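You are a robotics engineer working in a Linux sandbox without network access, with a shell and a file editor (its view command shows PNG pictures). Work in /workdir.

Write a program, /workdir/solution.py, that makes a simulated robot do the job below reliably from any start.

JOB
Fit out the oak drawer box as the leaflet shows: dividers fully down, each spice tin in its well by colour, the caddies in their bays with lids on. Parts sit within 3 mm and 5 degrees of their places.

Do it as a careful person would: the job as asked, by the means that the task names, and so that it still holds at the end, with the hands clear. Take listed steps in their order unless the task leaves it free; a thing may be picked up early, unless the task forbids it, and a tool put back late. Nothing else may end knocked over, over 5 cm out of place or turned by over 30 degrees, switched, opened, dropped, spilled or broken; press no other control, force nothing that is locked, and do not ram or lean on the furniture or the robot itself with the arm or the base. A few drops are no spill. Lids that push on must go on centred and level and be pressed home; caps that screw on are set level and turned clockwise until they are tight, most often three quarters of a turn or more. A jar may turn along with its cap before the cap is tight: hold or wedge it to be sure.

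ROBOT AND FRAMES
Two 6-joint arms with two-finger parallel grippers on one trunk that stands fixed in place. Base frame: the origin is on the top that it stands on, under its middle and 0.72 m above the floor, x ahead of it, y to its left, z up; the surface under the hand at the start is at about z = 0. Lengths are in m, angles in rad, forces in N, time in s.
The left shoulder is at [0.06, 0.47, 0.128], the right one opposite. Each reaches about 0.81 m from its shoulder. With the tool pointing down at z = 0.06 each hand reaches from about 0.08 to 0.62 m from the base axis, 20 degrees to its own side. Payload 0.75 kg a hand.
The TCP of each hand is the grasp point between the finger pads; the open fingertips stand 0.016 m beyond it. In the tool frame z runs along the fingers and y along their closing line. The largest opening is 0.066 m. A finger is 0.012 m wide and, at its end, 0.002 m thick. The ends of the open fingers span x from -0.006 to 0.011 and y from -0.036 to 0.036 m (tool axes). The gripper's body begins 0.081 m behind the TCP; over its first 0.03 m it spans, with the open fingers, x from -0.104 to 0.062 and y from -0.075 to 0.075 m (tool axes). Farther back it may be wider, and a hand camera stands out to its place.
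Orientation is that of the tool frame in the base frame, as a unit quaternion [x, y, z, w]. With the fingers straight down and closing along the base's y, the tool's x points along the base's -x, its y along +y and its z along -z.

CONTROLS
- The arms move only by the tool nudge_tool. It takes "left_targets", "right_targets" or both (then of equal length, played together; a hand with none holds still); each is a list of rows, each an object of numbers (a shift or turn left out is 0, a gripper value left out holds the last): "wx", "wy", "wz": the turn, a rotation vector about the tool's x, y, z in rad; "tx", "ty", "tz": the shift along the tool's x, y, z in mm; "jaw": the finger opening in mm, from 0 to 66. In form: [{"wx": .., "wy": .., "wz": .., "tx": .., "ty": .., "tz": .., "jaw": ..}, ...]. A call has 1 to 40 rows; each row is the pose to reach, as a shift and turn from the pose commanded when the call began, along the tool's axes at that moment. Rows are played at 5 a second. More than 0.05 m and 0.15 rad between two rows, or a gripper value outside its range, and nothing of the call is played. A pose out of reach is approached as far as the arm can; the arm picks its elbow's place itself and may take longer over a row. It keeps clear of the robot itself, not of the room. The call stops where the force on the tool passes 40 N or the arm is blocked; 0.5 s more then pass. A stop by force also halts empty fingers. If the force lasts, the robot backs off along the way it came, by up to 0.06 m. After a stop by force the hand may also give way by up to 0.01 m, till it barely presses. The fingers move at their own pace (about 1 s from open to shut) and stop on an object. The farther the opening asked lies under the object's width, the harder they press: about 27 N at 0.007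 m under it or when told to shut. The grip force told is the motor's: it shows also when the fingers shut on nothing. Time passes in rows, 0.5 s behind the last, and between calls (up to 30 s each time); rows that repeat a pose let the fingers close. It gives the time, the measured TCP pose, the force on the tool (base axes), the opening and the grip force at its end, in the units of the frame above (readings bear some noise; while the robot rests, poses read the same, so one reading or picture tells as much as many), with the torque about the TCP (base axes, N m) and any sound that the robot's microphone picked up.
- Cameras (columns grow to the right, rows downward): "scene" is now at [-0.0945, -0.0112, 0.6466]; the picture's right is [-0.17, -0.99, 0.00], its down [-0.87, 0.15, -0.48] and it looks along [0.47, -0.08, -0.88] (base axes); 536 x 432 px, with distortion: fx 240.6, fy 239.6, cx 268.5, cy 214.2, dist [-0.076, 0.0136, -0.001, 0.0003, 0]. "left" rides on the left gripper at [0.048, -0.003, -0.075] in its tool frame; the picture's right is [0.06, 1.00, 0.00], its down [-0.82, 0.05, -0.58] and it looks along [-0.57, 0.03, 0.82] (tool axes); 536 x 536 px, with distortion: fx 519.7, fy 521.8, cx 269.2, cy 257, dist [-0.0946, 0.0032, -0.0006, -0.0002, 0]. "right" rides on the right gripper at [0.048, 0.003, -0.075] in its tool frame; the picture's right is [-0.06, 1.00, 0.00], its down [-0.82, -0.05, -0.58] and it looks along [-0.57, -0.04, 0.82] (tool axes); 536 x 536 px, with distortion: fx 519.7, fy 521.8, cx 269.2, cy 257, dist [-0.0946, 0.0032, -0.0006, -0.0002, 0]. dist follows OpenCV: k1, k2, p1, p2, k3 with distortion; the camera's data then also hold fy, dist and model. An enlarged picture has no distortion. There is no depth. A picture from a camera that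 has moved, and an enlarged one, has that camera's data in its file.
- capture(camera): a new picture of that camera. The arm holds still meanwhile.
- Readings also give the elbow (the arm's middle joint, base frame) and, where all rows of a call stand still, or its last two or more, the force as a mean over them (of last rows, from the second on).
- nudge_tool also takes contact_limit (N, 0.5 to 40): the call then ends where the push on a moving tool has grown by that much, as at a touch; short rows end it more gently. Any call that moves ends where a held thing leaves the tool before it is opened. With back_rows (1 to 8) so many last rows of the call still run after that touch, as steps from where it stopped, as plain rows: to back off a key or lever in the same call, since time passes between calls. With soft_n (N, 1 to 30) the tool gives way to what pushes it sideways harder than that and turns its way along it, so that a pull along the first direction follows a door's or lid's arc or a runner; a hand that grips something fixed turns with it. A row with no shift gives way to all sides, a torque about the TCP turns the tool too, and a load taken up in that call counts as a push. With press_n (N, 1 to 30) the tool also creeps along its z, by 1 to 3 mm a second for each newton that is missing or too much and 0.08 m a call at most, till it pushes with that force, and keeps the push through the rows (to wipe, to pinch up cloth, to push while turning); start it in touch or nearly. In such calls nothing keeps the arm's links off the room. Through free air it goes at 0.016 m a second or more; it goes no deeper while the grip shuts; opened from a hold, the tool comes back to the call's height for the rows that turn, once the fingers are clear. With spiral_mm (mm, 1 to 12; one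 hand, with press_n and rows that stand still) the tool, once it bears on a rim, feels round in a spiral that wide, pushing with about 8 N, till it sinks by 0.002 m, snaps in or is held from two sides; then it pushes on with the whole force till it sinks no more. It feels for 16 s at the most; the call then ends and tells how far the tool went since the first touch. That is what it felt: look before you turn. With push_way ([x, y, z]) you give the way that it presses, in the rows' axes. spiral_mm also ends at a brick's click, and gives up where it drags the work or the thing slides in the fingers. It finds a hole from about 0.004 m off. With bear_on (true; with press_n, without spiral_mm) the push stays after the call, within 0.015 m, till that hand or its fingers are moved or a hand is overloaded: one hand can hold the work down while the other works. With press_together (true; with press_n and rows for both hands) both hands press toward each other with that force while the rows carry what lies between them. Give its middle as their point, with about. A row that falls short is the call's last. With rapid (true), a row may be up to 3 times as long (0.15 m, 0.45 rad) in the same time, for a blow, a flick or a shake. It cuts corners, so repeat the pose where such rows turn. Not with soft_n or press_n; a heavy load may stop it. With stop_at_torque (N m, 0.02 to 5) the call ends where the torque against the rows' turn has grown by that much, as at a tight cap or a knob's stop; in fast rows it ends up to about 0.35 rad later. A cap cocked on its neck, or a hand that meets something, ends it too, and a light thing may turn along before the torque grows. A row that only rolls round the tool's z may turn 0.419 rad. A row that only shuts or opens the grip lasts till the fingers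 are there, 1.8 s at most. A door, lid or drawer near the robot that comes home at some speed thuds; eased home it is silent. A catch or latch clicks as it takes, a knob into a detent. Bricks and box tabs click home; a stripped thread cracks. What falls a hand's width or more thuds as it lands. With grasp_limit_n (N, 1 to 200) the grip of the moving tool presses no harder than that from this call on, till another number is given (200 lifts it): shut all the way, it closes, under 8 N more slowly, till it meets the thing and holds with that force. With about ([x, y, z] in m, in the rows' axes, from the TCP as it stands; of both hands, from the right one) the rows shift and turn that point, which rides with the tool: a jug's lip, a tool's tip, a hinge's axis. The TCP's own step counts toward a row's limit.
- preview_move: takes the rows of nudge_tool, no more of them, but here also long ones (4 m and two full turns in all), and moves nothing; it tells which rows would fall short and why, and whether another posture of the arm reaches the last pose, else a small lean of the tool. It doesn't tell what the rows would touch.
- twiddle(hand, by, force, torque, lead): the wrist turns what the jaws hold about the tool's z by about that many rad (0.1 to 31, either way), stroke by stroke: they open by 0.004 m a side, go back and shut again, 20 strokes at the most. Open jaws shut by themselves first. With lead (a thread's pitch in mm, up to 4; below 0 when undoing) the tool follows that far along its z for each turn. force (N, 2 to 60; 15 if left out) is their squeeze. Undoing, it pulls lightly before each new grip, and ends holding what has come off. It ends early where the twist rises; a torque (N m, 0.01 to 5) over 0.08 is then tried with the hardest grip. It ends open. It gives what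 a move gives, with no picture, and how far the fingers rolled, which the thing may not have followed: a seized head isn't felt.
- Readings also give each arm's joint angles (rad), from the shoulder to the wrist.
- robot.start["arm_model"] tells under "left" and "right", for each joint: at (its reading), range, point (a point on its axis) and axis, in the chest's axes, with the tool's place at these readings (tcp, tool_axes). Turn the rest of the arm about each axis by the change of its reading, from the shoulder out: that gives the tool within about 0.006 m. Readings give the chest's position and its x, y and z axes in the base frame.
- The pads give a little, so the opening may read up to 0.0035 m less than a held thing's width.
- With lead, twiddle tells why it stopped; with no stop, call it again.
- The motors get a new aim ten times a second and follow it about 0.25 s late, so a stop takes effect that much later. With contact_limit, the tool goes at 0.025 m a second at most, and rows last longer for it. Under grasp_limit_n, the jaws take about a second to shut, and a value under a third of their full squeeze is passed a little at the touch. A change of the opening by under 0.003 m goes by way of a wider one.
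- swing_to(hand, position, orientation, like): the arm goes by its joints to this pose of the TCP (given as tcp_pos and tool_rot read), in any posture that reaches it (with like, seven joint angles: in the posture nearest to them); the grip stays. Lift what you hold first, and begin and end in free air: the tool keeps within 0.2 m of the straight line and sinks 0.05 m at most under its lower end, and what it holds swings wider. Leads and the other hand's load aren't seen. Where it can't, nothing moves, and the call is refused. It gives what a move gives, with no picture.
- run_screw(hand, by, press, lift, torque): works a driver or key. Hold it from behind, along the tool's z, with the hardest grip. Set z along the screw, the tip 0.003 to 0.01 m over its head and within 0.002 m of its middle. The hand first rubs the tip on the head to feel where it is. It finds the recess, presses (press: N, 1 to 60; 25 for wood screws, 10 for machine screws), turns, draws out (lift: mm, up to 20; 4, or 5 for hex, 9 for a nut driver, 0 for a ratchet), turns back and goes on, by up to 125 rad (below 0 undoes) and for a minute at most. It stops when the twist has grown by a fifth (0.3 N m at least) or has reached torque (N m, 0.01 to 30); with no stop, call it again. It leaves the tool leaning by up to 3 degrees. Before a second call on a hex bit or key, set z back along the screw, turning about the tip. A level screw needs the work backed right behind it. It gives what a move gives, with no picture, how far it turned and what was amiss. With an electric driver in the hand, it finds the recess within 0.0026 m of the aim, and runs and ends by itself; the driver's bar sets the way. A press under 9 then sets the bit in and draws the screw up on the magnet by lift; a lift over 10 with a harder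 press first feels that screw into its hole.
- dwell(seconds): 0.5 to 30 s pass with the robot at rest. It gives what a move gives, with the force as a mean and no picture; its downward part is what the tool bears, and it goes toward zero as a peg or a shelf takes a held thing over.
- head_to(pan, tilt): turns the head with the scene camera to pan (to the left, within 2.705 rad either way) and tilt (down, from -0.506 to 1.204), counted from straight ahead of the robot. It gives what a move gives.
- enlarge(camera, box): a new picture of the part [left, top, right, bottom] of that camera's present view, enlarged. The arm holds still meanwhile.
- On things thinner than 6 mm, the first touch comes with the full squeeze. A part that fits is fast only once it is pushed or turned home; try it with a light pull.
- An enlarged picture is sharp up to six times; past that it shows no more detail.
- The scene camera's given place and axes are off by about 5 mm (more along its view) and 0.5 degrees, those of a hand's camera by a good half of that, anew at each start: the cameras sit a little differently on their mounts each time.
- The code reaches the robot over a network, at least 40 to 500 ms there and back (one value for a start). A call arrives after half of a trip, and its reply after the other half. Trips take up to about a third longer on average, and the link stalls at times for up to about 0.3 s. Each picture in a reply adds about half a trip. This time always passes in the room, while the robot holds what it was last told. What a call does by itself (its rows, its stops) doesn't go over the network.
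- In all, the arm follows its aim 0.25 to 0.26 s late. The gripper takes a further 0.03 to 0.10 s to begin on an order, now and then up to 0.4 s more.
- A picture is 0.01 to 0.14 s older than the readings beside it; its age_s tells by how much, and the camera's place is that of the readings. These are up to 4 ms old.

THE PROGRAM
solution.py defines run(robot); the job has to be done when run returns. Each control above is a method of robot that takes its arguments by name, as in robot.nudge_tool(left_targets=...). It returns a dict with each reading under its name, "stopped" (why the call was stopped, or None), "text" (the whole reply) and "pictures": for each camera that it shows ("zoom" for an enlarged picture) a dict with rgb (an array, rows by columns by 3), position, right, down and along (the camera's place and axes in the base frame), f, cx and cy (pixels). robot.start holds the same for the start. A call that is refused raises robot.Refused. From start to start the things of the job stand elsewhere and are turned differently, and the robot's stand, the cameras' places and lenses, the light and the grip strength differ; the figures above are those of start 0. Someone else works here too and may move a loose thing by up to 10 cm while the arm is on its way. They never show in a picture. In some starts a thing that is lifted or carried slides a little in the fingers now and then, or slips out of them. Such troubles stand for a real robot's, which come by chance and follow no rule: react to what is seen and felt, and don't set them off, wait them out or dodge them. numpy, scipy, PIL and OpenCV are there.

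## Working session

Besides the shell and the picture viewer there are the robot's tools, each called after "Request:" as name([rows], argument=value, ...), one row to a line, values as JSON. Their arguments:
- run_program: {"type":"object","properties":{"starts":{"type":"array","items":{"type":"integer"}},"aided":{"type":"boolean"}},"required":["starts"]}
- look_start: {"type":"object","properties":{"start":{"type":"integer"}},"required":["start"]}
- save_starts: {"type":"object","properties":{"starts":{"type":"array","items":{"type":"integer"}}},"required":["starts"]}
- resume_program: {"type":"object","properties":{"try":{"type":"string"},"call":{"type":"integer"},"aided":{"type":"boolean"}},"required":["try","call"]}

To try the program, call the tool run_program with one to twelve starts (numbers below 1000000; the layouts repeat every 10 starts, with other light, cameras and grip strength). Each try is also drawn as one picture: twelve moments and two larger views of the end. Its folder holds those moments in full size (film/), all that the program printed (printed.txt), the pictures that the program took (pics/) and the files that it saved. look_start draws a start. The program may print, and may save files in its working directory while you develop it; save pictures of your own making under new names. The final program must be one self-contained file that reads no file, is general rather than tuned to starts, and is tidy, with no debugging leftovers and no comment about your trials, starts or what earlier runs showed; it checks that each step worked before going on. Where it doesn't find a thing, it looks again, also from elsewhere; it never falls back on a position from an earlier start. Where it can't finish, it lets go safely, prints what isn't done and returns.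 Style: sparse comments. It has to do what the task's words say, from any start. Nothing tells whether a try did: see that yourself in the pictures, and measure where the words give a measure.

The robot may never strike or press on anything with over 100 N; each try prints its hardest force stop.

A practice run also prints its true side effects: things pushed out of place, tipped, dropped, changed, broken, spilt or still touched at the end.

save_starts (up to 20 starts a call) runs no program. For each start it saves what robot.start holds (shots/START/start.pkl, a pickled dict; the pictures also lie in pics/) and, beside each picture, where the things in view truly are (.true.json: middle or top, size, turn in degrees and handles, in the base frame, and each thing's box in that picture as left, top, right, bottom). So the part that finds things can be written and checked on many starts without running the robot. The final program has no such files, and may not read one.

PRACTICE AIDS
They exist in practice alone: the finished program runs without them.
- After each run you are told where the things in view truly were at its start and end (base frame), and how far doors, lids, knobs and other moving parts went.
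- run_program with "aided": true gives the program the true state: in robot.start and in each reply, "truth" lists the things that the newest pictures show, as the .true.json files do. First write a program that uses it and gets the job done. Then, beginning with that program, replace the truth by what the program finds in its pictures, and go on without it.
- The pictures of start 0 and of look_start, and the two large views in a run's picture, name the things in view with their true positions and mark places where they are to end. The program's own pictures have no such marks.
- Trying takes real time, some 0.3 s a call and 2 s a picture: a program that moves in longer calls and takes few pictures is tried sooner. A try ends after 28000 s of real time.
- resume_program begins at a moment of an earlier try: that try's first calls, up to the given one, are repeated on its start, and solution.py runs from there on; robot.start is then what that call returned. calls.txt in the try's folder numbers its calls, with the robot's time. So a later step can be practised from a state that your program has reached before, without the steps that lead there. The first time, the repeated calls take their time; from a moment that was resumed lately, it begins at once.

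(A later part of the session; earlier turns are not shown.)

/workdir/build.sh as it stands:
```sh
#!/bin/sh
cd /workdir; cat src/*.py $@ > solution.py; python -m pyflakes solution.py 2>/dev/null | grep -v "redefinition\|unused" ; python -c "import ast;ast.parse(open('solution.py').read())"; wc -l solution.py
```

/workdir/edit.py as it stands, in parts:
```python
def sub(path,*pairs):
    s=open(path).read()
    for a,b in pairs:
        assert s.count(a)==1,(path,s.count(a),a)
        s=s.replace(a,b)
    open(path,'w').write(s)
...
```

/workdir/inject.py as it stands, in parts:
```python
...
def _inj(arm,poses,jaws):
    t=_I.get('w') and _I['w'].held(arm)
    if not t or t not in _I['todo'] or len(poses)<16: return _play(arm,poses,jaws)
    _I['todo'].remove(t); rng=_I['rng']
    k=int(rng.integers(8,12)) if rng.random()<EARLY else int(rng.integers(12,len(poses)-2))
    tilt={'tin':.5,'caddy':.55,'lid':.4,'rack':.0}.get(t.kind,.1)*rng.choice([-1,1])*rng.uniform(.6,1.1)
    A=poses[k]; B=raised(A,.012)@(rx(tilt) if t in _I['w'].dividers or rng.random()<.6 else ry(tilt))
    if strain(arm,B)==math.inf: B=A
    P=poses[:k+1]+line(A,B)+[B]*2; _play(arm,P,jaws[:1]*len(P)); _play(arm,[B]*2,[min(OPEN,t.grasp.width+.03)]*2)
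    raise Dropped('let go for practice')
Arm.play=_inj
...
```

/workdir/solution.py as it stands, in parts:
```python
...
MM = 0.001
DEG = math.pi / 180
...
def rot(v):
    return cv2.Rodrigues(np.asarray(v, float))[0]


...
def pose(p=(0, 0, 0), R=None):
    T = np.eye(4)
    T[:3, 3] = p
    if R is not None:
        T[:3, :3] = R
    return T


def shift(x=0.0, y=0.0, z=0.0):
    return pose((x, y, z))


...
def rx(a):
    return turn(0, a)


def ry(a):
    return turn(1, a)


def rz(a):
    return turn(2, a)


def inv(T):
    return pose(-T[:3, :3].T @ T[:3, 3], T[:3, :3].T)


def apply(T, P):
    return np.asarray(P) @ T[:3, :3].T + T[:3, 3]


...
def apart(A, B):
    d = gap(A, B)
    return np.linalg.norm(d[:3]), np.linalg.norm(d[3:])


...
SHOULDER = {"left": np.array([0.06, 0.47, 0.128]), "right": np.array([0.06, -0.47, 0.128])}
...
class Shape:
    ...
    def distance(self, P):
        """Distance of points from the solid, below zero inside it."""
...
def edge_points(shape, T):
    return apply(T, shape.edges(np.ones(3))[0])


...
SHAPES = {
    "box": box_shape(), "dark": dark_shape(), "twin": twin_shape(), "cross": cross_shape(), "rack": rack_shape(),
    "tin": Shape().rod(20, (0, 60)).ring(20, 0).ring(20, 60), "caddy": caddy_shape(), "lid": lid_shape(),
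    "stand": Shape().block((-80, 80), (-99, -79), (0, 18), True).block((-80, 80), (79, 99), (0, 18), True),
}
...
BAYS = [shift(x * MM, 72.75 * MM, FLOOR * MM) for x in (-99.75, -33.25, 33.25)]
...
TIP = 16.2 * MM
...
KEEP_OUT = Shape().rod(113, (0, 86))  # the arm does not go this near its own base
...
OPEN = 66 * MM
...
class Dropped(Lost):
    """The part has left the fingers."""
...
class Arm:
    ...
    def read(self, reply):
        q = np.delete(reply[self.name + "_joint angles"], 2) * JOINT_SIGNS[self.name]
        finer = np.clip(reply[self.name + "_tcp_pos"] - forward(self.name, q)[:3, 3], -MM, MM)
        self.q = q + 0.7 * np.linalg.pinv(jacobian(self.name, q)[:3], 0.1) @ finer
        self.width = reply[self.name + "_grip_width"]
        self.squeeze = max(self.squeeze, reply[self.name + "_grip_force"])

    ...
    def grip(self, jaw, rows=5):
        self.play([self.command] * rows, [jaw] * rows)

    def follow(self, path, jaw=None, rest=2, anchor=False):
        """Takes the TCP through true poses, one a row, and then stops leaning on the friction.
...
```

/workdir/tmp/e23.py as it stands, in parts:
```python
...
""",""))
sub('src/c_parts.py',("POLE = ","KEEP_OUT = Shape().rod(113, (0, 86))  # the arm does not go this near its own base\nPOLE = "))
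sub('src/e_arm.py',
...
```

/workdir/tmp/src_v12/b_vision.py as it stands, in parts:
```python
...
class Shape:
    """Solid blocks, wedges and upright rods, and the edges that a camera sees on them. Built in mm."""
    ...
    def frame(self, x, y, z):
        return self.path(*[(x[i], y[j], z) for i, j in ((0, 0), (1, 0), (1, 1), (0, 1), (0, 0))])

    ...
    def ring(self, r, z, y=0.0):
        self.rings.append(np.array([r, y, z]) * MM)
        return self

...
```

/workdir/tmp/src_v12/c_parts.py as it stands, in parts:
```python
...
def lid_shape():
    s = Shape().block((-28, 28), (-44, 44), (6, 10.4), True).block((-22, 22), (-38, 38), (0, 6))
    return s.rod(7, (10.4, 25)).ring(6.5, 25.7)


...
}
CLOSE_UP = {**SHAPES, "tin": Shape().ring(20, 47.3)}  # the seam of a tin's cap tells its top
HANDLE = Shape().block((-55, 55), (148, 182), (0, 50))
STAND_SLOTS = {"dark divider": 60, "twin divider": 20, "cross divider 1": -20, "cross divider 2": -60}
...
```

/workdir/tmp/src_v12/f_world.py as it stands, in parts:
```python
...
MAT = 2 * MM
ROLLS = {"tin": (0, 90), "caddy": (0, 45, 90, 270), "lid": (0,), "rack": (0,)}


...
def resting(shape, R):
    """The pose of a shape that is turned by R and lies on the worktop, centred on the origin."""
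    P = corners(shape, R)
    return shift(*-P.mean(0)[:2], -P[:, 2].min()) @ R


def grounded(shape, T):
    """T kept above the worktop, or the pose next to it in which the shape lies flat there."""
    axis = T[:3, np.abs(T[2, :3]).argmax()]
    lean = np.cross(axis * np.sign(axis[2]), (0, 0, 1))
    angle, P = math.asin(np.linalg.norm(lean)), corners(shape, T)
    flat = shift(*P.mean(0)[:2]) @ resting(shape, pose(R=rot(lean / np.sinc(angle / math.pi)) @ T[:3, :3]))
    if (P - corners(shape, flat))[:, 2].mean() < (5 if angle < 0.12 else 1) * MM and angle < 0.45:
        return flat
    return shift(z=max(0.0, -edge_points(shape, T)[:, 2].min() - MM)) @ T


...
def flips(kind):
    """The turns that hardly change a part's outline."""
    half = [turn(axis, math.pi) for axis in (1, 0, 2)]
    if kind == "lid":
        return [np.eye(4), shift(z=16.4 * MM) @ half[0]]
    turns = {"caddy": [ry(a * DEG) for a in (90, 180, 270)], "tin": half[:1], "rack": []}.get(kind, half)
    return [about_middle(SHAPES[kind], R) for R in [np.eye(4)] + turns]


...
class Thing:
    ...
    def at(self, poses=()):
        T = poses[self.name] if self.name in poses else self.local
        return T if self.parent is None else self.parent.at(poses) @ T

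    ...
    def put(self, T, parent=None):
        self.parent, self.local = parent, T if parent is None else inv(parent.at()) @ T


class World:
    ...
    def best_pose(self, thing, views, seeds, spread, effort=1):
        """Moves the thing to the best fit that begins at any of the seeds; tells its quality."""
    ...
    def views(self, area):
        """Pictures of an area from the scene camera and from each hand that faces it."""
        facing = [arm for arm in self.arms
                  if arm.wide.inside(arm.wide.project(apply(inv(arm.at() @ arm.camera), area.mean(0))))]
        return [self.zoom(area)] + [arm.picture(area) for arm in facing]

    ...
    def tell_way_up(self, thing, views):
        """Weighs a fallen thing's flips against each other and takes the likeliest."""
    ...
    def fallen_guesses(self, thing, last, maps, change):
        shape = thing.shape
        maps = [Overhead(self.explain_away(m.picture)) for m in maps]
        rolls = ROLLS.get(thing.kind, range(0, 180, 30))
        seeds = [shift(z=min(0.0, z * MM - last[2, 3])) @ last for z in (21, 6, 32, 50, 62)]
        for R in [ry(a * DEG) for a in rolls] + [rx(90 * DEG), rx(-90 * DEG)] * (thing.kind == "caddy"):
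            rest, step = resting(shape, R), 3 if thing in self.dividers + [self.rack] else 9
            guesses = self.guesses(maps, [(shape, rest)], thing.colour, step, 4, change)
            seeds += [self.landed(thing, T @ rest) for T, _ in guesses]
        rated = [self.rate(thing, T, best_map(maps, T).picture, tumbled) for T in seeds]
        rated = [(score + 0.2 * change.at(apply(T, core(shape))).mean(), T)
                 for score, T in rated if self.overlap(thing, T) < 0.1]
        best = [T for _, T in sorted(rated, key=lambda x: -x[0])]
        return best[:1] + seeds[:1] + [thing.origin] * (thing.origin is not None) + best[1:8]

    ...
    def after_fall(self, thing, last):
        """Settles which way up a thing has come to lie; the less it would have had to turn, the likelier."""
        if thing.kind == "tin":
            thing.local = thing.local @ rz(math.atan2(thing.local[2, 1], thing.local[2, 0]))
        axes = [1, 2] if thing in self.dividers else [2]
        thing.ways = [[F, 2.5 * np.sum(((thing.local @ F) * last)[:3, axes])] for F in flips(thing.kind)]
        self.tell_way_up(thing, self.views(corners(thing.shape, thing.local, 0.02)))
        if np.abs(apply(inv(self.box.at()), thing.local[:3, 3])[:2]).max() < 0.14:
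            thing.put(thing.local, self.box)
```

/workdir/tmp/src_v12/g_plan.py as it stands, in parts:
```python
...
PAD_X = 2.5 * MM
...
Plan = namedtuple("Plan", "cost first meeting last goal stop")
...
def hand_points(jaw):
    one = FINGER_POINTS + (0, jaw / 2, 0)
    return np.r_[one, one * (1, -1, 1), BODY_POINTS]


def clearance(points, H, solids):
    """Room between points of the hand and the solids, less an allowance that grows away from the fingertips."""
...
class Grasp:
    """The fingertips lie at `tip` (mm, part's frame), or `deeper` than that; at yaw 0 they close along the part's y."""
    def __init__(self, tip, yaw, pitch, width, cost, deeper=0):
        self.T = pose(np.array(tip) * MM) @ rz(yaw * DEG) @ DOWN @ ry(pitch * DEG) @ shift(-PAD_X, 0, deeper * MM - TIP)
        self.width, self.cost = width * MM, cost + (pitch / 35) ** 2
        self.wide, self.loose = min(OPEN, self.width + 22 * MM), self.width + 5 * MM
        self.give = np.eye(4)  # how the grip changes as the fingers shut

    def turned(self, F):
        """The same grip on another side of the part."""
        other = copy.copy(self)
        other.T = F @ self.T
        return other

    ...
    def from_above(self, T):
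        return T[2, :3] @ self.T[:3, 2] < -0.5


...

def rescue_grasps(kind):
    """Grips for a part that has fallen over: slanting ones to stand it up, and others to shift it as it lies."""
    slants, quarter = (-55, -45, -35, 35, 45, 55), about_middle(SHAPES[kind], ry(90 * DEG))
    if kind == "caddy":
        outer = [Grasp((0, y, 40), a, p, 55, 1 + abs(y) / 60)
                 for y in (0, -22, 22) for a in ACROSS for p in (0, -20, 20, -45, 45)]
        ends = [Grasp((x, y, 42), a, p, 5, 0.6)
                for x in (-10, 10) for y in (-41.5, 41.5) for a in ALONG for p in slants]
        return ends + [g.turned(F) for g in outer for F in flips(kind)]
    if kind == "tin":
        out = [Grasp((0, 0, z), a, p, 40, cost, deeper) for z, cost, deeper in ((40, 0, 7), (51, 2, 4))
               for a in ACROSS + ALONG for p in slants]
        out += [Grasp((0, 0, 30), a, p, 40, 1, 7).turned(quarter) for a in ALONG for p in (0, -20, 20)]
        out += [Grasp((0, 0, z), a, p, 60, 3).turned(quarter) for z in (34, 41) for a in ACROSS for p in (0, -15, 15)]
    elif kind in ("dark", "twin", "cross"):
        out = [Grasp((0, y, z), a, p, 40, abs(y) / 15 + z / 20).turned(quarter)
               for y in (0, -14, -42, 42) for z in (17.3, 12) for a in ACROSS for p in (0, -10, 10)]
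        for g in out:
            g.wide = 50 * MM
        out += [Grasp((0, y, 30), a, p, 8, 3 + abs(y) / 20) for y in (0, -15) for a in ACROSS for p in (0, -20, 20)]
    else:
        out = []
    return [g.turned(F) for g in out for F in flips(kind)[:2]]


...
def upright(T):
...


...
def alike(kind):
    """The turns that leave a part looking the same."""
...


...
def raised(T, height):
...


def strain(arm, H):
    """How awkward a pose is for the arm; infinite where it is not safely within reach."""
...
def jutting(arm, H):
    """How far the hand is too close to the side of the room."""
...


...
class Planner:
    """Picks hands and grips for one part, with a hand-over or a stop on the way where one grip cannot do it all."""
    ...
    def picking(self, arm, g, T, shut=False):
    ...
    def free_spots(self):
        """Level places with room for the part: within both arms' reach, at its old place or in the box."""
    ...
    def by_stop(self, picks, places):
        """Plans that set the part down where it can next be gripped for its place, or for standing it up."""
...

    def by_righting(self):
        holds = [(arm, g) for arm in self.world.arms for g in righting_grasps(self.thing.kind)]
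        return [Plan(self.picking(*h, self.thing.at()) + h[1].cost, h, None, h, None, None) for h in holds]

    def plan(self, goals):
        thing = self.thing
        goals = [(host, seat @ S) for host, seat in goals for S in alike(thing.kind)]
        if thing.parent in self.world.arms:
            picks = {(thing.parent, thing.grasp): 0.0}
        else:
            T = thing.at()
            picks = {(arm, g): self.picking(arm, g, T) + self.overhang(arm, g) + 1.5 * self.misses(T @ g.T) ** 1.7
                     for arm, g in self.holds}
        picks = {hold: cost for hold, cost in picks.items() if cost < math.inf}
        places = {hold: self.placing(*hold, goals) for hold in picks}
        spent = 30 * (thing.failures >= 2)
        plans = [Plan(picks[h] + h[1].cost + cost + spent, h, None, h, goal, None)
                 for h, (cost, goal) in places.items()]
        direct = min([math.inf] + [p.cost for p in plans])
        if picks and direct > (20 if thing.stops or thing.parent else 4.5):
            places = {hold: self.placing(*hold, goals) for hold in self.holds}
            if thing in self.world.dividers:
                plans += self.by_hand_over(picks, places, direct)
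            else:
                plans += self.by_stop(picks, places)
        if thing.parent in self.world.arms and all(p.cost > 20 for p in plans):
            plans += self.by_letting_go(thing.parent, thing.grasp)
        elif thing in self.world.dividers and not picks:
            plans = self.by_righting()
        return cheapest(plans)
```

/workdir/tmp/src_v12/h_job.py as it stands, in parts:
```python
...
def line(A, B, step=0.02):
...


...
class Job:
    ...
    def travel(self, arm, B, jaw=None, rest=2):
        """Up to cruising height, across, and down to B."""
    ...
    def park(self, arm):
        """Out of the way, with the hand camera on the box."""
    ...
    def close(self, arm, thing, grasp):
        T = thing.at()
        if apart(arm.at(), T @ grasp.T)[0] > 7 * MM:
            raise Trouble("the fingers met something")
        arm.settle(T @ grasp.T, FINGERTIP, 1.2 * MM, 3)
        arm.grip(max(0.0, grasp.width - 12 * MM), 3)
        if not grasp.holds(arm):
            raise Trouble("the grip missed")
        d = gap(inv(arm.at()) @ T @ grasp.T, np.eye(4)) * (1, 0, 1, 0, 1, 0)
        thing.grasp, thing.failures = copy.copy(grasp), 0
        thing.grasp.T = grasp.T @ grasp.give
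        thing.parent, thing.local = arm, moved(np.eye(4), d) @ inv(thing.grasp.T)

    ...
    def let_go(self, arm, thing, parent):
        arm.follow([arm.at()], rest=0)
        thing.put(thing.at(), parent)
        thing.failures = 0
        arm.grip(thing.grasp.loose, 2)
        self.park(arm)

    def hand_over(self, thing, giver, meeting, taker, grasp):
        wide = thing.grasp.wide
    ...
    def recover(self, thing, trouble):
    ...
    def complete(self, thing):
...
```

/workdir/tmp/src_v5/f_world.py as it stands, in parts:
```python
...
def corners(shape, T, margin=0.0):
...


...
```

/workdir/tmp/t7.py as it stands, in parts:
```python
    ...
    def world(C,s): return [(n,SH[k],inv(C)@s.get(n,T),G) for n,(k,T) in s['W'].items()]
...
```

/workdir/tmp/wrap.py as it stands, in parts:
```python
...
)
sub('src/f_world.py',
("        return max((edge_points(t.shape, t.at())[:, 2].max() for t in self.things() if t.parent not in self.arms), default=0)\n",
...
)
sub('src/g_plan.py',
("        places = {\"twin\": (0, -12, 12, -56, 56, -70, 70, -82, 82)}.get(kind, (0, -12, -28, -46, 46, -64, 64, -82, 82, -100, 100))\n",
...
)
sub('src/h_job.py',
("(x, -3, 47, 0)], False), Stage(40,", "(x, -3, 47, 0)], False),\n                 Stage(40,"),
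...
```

```bash
cd /workdir && python - <<'E'
from edit import sub
sub('src/f_world.py',
('''ROLLS = {"tin": (0, 90), "caddy": (0, 45, 90, 270), "lid": (0,), "rack": (0,)}
''','''# How a part can come to lie: turned by so many degrees about its long axis, or about its short one.
ROLLS = {"tin": (0, 90), "caddy": (0, 45, 90, 270), "lid": (0, 145, -145), "rack": (0,)}
PITCHES = {"caddy": (90, -90), "lid": (158, -158)}
'''),
('''    P = corners(shape, R)
    return shift(*-P.mean(0)[:2], -P[:, 2].min()) @ R
''','''    return shift(*-corners(shape, R).mean(0)[:2], -edge_points(shape, R)[:, 2].min()) @ R


def attitudes(kind):
    rolls, pitches = ROLLS.get(kind, range(0, 180, 30)), PITCHES.get(kind, ())
    return [resting(SHAPES[kind], R) for R in [ry(a * DEG) for a in rolls] + [rx(a * DEG) for a in pitches]]
'''),
('''    if (P - corners(shape, flat))[:, 2].mean() < (5 if angle < 0.12 else 1) * MM and angle < 0.45:
''','''    on_knob = shape is SHAPES["lid"] and T[2, 2] < 0
    if (P - corners(shape, flat))[:, 2].mean() < (5 if angle < 0.12 else 1) * MM and angle < 0.45 and not on_knob:
'''),
('''        rolls = ROLLS.get(thing.kind, range(0, 180, 30))
        seeds =''','''        step = 3 if thing in self.dividers + [self.rack] else 9
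        seeds ='''),
('''        for R in [ry(a * DEG) for a in rolls] + [rx(90 * DEG), rx(-90 * DEG)] * (thing.kind == "caddy"):
            rest, step = resting(shape, R), 3 if thing in self.dividers + [self.rack] else 9
''','''        for rest in attitudes(thing.kind):
'''),
('''        if thing.kind == "tin":
            thing.local = thing.local @ rz(math.atan2(thing.local[2, 1], thing.local[2, 0]))
''','''        T, views = thing.local, self.views(corners(thing.shape, thing.local, 0.02))
        if thing.kind == "tin":
            thing.local = T @ rz(math.atan2(T[2, 1], T[2, 0]))
        if thing.kind == "lid":
            here = shift(*apply(T, (0, 0, 8 * MM))[:2]) @ rz(math.atan2(-T[0, 1], T[1, 1]))
            self.best_pose(thing, views, [T] + [here @ rest for rest in attitudes("lid")], tumbled, 3)
'''),
('''        self.tell_way_up(thing, self.views(corners(thing.shape, thing.local, 0.02)))
''','''        self.tell_way_up(thing, views)
'''))
sub('src/g_plan.py',
('''def rescue_grasps(kind):
''','''def edge_grasps():
    """Grips for a lid that lies on its knob: on the raised end from both sides, or on any raised edge."""
    out = [Grasp((0, 0, 0), a, 0, 56, 0, 7).turned(shift(0, 25 * MM, 8 * MM) @ rx(-slant * DEG))
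           for a in ACROSS for slant in (90, 105, 115, 126)]
    for side, half in ((0, 44), (90, 28)):
        edge = rz(side * DEG) @ shift(0, (half - 8) * MM, 5.2 * MM)
        for a, skew in ((a, skew) for a in ALONG for skew in (0, 14)):
            g = Grasp((0, 0, 0), a, 0, 10.4, skew / 20, 7)
            g.give = inv(g.T) @ rx(skew * DEG) @ g.T
            g.loose, g.withdrawal = g.wide, 0.03
            out.append(g.turned(edge @ rx(-(90 + skew) * DEG)))
    return [g.turned(S) for g in out for S in alike("lid")]


def rescue_grasps(kind):
'''),
('''    if kind == "caddy":
        outer =''','''    if kind == "lid":
        return edge_grasps()
    if kind == "caddy":
        outer ='''),
('''        self.give = np.eye(4)  # how the grip changes as the fingers shut
''','''        self.give = np.eye(4)  # how the grip changes as the fingers shut
        self.withdrawal = 0.0  # how far the opened fingers draw back before they rise
'''),
('''    def by_righting(self):
''','''    def by_toppling(self, picks):
        """Plans that lean a lid on the edge opposite the grip, so that it falls with the knob up."""
        holds = [h for h in sorted(picks, key=picks.get) if self.thing.kind == "lid" and h[1].T[2, 2] > -0.4][:8]
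        spots = [T for cost, T in self.free_spots() if cost == 0] if holds else []
        found = []
        for arm, g in holds:
            held = g.turned(g.T @ g.give @ inv(g.T))
            way = np.rint(held.T[:3, 2] * (1, 1, 0))
            for slope in (45, 55, 65, 74):
                R = pose(way * (0.028, 0.044, 0), rot(np.cross((0, 0, 1), way) * slope * DEG))
                for T in (spot @ R @ pose(-R[:3, 3] - (0, 0, 6 * MM)) for spot in spots):
                    cost = picks[arm, g] + g.cost + (slope / 65) ** 8 + 5 * apart(T, self.world.box.at())[0]
                    found.append(Plan(cost + self.picking(arm, held, T), (arm, g), None, (arm, g), None, T))
        return found

    def by_righting(self):
'''),
('''                plans += self.by_stop(picks, places)
''','''                plans += self.by_stop(picks, places) + self.by_toppling(picks)
'''))
sub('src/h_job.py',
('''        thing.grasp.T = grasp.T @ grasp.give
''','''        thing.grasp.T, thing.grasp.give = grasp.T @ grasp.give, np.eye(4)
'''),
('''        arm.grip(thing.grasp.loose, 2)
''','''        arm.grip(thing.grasp.loose, 2)
        if thing.grasp.withdrawal:
            arm.follow(line(arm.at(), arm.at() @ shift(z=-thing.grasp.withdrawal), 0.006))
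'''))
E
cat > flip.py <<'E'


# ======================= development: lay lids on their knobs, then let the program turn them back
class _Upright(BaseException): pass
_S['cap']=(1100,30)
def _lay(job,lid,rng):
    w=job.world; P=Planner(w,lid); T0=lid.at(); side=rng.choice([0,90]); near=rng.random()<NEAR
    pts=[(x,y) for x in np.arange(.14,.5,.02) for y in np.arange(-.5,.3,.02)]
    room=np.min([s.distance(apply(inv(T),[(x,y,.005) for x,y in pts])) for s,T in P.solids],0)
    pts=[p for p,r in zip(pts,room) if r>.055]; z0=.012
    if near: pts=[tuple(apply(w.box.at(),(x,y,0))[:2]) for x in np.arange(-.17,.17,.02) for y in np.arange(-.17,.17,.02)]; z0=.085
    gs=[Grasp(np.r_[6*math.sin(p*DEG)*rz(a*DEG)[:2,0],17.5],a,p,14,0) for a in(side,side+180) for p in(-42,42)]
    hs=[(a,g) for a in w.arms for g in gs if P.picking(a,g,T0)<8]
    for i in range(20000 if hs else 0):
        a,g=hs[rng.integers(len(hs))]; way=g.T[:3,2]*(1,1,0); way/=np.linalg.norm(way)
        R=pose(R=rot(np.cross((0,0,1),way)*rng.uniform(104,112)*DEG)); p=pts[rng.integers(len(pts))]
        T=shift(*p,z0)@rz(rng.uniform(0,7))@resting(lid.shape,R)
        if max(strain(a,T@g.T),strain(a,raised(T@g.T,.1)))<3 and P.room(T@g.T,.04)>.012 and jutting(a,T@g.T)==0 and KEEP_OUT.distance(apply(shift(*-SHOULDER[a.name][:2])@T@g.T,hand_points(OPEN))).min()>.02: break
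    else: LOG('INJECT none'); return False
    LOG('INJECT',lid.name,side,near,_f(T[:3,3],p=0))
    try:
        job.pick(a,lid,g); job.travel(a,T@inv(lid.local)); lid.put(lid.at()); a.grip(.05,3); job.park(a)
    except Trouble as t:
        LOG('INJECT trouble',t)
        if w.held(a): lid.put(lid.at()); a.grip(.05,3)
    return True
_pick=Job.pick
def _fit_out(job):
    w=job.world; rng=np.random.default_rng(int(w.head.rgb.sum())%100000+SEED)
    job.open_goals=lambda t:[(w.box,b@shift(z=48*MM)) for b in BAYS]
    for lid in w.lids*ROUNDS:
        if lid.local is None or not upright(lid.at()): continue
        lid.ways=[]; lid.stops=lid.troubles=0; Job.pick=_pick
        if not _lay(job,lid,rng): continue
        def pick(j,arm,t,g):
            if g.T[2,2]<-.5: raise _Upright()
            _pick(j,arm,t,g)
        Job.pick=pick
        try:
            job.recover(lid,Dropped('practice')); job.complete(lid); print(lid.name,'GAVE UP'); LOG('RESULT gave up')
        except _Upright: print(lid.name,'upright, stops',lid.stops); LOG('RESULT upright',lid.stops)
Job.fit_out=_fit_out
SEED=0;NEAR=0;ROUNDS=1
E
./build.sh; cat > tmp/t90.py <<'E'
exec(open('solution.py').read())
np.set_printoptions(precision=2,suppress=True,linewidth=200)
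for T in attitudes('lid'): print(T[:3,3]*1e3, np.sort(edge_points(SHAPES['lid'],T)[:,2])[[0,30,60,90,120]]*1e3, apply(T,[(0,0,.0257)])[0,2]*1e3)
for g in edge_grasps()[::2]:
    print(apply(g.T,(PAD_X,0,TIP))*1e3,g.T[:3,2],g.T[:3,1],(g.T@g.give)[:3,2],apply(g.T@g.give,(PAD_X,0,TIP))*1e3,'%.1f'%(1e3*clearance(hand_points(g.wide), raised(g.T, 1), [(SHAPES['lid'], shift(z=1))])),[(g.from_above(T),round(1e3*clearance(hand_points(g.wide),T@g.T,[]))) for T in attitudes('lid')[1:]])
E
python tmp/t90.py
```

```text
2618 solution.py
[ 0.  0. -6.] [0. 0. 0. 0. 0.] 19.700000000000003
[-7.37  0.   24.77] [0.   0.19 0.19 0.19 2.73] 3.7173074188280584
[ 7.37  0.   24.78] [0.   0.2  0.2  0.2  2.67] 3.728246836281802
[ 0.    4.81 26.26] [0.   0.14 0.14 2.2  4.22] 2.4331560499946185
[ 0.   -4.81 26.26] [0.   0.14 0.14 2.2  4.22] 2.4331560499946185
[ 0. 18.  8.] [ 0. -1. -0.] [-1.  0. -0.] [ 0. -1. -0.] [ 0. 18.  8.] 4.4 [(np.False_, -45), (np.False_, -45), (np.False_, -2), (np.False_, -105)]
[ 0.   18.24  9.81] [ 0.   -0.97  0.26] [-1. -0. -0.] [ 0.   -0.97  0.26] [ 0.   18.24  9.81] 4.4 [(np.False_, -30), (np.False_, -30), (np.True_, 19), (np.False_, -68)]
[ 0.   18.66 10.96] [ 0.   -0.91  0.42] [-1. -0. -0.] [ 0.   -0.91  0.42] [ 0.   18.66 10.96] 4.4 [(np.False_, -21), (np.False_, -21), (np.True_, 19), (np.False_, -51)]
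[ 0.   19.34 12.11] [ 0.   -0.81  0.59] [-1. -0. -0.] [ 0.   -0.81  0.59] [ 0.   19.34 12.11] 4.5 [(np.False_, -11), (np.False_, -11), (np.True_, 19), (np.False_, -34)]
[ 0. 18.  8.] [ 0. -1.  0.] [ 1.  0. -0.] [ 0. -1.  0.] [ 0. 18.  8.] 4.4 [(np.False_, -94), (np.False_, -94), (np.False_, -44), (np.False_, -157)]
[ 0.   18.24  9.81] [ 0.   -0.97  0.26] [ 1. -0. -0.] [ 0.   -0.97  0.26] [ 0.   18.24  9.81] 4.4 [(np.False_, -67), (np.False_, -67), (np.True_, -5), (np.False_, -128)]
[ 0.   18.66 10.96] [ 0.   -0.91  0.42] [ 1. -0. -0.] [ 0.   -0.91  0.42] [ 0.   18.66 10.96] 4.4 [(np.False_, -48), (np.False_, -48), (np.True_, 19), (np.False_, -104)]
[ 0.   19.34 12.11] [ 0.   -0.81  0.59] [ 1. -0. -0.] [ 0.   -0.81  0.59] [ 0.   19.34 12.11] 4.5 [(np.False_, -24), (np.False_, -24), (np.True_, 19), (np.False_, -81)]
[ 0.  29.   5.2] [ 0. -1. -0.] [ 0.  0. -1.] [ 0. -1. -0.] [ 0.  29.   5.2] 10.4 [(np.False_, -69), (np.False_, -57), (np.False_, -8), (np.False_, -112)]
[ 0.   29.21  6.89] [ 0.   -0.97  0.24] [ 0.   -0.24 -0.97] [ 0. -1.  0.] [ 0.  29.   5.2] 8.7 [(np.False_, -46), (np.False_, -37), (np.True_, 16), (np.False_, -87)]
[-0.  29.   5.2] [-0. -1. -0.] [-0. -0.  1.] [-0. -1. -0.] [-0.  29.   5.2] 10.4 [(np.False_, -57), (np.False_, -69), (np.False_, -8), (np.False_, -112)]
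[-0.   29.21  6.89] [-0.   -0.97  0.24] [-0.    0.24  0.97] [-0. -1.  0.] [-0.  29.   5.2] 8.7 [(np.False_, -37), (np.False_, -46), (np.True_, 16), (np.False_, -87)]
[-13.    0.    5.2] [ 1.  0. -0.] [-0.  0. -1.] [ 1.  0. -0.] [-13.    0.    5.2] 6.0 [(np.True_, 13), (np.False_, -153), (np.False_, -60), (np.False_, -62)]
[-13.21   0.     6.89] [0.97 0.   0.24] [ 0.24 -0.   -0.97] [1. 0. 0.] [-13.    0.    5.2] 8.7 [(np.True_, 15), (np.False_, -107), (np.False_, -38), (np.False_, -40)]
[-13.    0.    5.2] [ 1. -0. -0.] [ 0. -0.  1.] [ 1. -0. -0.] [-13.    0.    5.2] 6.0 [(np.True_, 13), (np.False_, -153), (np.False_, -62), (np.False_, -60)]
[-13.21   0.     6.89] [ 0.97 -0.    0.24] [-0.24 -0.    0.97] [ 1. -0.  0.] [-13.    0.    5.2] 8.7 [(np.True_, 15), (np.False_, -107), (np.False_, -40), (np.False_, -38)]
```

```bash
cd /workdir && python - <<'E'
from edit import sub
sub('src/f_world.py',
('''-edge_points(shape, R)[:, 2].min()) @ R
''','''-edge_points(shape, R)[:, 2].min(initial=0)) @ R
'''))
sub('src/c_parts.py',
('''CLOSE_UP = {**SHAPES, "tin": Shape().ring(20, 47.3)}  # the seam of a tin's cap tells its top
''','''# The seam of a tin's cap and the plug under a lid tell which way up they are.
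CLOSE_UP = {**SHAPES, "tin": Shape().ring(20, 47.3), "lid": lid_shape().frame((-22, 22), (-38, 38), 0)}
'''))
E
./build.sh hooks.py flip.py
```

```text
2771 solution.py
```

Request:
run_program(starts=[643,642], aided=true)

```text
start 643: the program ran to its end; ended at 308 s after 118 calls; force stops 0; side effects: none; picture: runs/044_start643/film.png
truly, at the start (base frame, m): oak drawer box middle [0.342, -0.032, 0.039], turned -92.0 degrees; dark grooved divider middle [0.355, 0.195, 0.026], turned -90.0 degrees; twin slot divider middle [0.355, 0.235, 0.026], turned 0.0 degrees; cross divider middle [0.355, 0.315, 0.026], turned -90.0 degrees; cross divider middle [0.355, 0.275, 0.026], turned -90.0 degrees; dark spice rack middle [0.342, -0.234, 0.011], turned -90.0 degrees; red paprika tin middle [0.477, -0.386, 0.03], turned -110.0 degrees; yellow turmeric tin middle [0.228, -0.407, 0.03], turned 118.0 degrees; green oregano tin middle [0.407, -0.343, 0.03], turned 69.0 degrees; white salt tin middle [0.385, -0.441, 0.03], turned 127.0 degrees; black pepper tin middle [0.309, -0.345, 0.03], turned -121.0 degrees; oak caddy middle [0.349, 0.391, 0.027], turned 137.0 degrees; caddy lid middle [0.466, -0.478, 0.013], turned 168.0 degrees; oak caddy middle [0.235, 0.513, 0.027], turned 178.0 degrees; caddy lid middle [0.484, -0.584, 0.013], turned 87.0 degrees; caddy lid middle [0.273, -0.505, 0.013], turned 126.0 degrees
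truly, at the end (base frame, m): oak drawer box middle [0.342, -0.032, 0.039], turned -92.0 degrees; dark grooved divider middle [0.355, 0.195, 0.026], turned -90.0 degrees; twin slot divider middle [0.355, 0.235, 0.026], turned 0.0 degrees; cross divider middle [0.355, 0.315, 0.026], turned -90.0 degrees; cross divider middle [0.355, 0.275, 0.026], turned -90.0 degrees; dark spice rack middle [0.342, -0.234, 0.011], turned -90.0 degrees; red paprika tin middle [0.478, -0.386, 0.03], turned -108.0 degrees; yellow turmeric tin middle [0.228, -0.407, 0.03], turned 118.0 degrees; green oregano tin middle [0.407, -0.343, 0.03], turned 69.0 degrees; white salt tin middle [0.385, -0.441, 0.03], turned 127.0 degrees; black pepper tin middle [0.309, -0.345, 0.03], turned -121.0 degrees; oak caddy middle [0.349, 0.391, 0.027], turned 137.0 degrees; caddy lid middle [0.12, -0.005, 0.013], turned -90.0 degrees; oak caddy middle [0.235, 0.513, 0.027], turned 178.0 degrees; caddy lid middle [0.484, -0.584, 0.013], turned 87.0 degrees; oak caddy middle [0.393, 0.53, 0.027], turned -166.0 degrees
lid 2: it was put down askew
lid 2 upright, stops 1
Not done: dark divider, twin divider, cross divider 1, cross divider 2, rack, black tin, white tin, green tin, yellow tin, red tin, caddy 1, caddy 2, caddy 3, lid 1, lid 2, lid 3
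real 377 robot 301 pics 69 calls 118

start 642: the program ran to its end; ended at 179 s after 103 calls; force stops 0; side effects: none; picture: runs/044_start642/film.png
truly, at the start (base frame, m): oak drawer box middle [0.306, -0.014, 0.039], turned -87.0 degrees; dark grooved divider middle [0.355, 0.195, 0.026], turned -90.0 degrees; twin slot divider middle [0.355, 0.235, 0.026], turned 0.0 degrees; cross divider middle [0.355, 0.315, 0.026], turned -90.0 degrees; cross divider middle [0.355, 0.275, 0.026], turned -90.0 degrees; dark spice rack middle [0.323, -0.23, 0.011], turned -86.0 degrees; red paprika tin middle [0.457, -0.334, 0.03], turned -89.0 degrees; yellow turmeric tin middle [0.201, -0.401, 0.03], turned -61.0 degrees; green oregano tin middle [0.323, -0.32, 0.03], turned 0.0 degrees; white salt tin middle [0.313, -0.425, 0.03], turned -40.0 degrees; black pepper tin middle [0.141, -0.246, 0.03], turned 84.0 degrees; oak caddy middle [0.361, 0.409, 0.027], turned -59.0 degrees; caddy lid middle [0.424, -0.44, 0.013], turned -94.0 degrees; oak caddy middle [0.573, 0.257, 0.027], turned 166.0 degrees; caddy lid middle [0.35, -0.563, 0.013], turned -54.0 degrees; oak caddy middle [0.467, 0.434, 0.027], turned -167.0 degrees
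truly, at the end (base frame, m): oak drawer box middle [0.306, -0.014, 0.039], turned -87.0 degrees; dark grooved divider middle [0.355, 0.195, 0.026], turned -90.0 degrees; twin slot divider middle [0.355, 0.235, 0.026], turned 0.0 degrees; cross divider middle [0.355, 0.315, 0.026], turned -90.0 degrees; cross divider middle [0.355, 0.275, 0.026], turned -90.0 degrees; dark spice rack middle [0.323, -0.23, 0.011], turned -86.0 degrees; red paprika tin middle [0.457, -0.334, 0.03], turned -89.0 degrees; yellow turmeric tin middle [0.201, -0.401, 0.03], turned -61.0 degrees; green oregano tin middle [0.323, -0.32, 0.03], turned 0.0 degrees; white salt tin middle [0.313, -0.425, 0.03], turned -40.0 degrees; black pepper tin middle [0.141, -0.246, 0.03], turned 84.0 degrees; oak caddy middle [0.361, 0.409, 0.027], turned -59.0 degrees; caddy lid middle [0.424, -0.44, 0.013], turned -94.0 degrees; oak caddy middle [0.573, 0.257, 0.027], turned 166.0 degrees; caddy lid middle [0.182, 0.316, 0.013], turned -116.0 degrees; oak caddy middle [0.467, 0.434, 0.027], turned -167.0 degrees
lid 1 upright, stops 0
lid 2 upright, stops 0
lid 3 upright, stops 0
Not done: dark divider, twin divider, cross divider 1, cross divider 2, rack, black tin, white tin, green tin, yellow tin, red tin, caddy 1, caddy 2, caddy 3, lid 1, lid 2, lid 3
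real 182 robot 177 pics 53 calls 103
```

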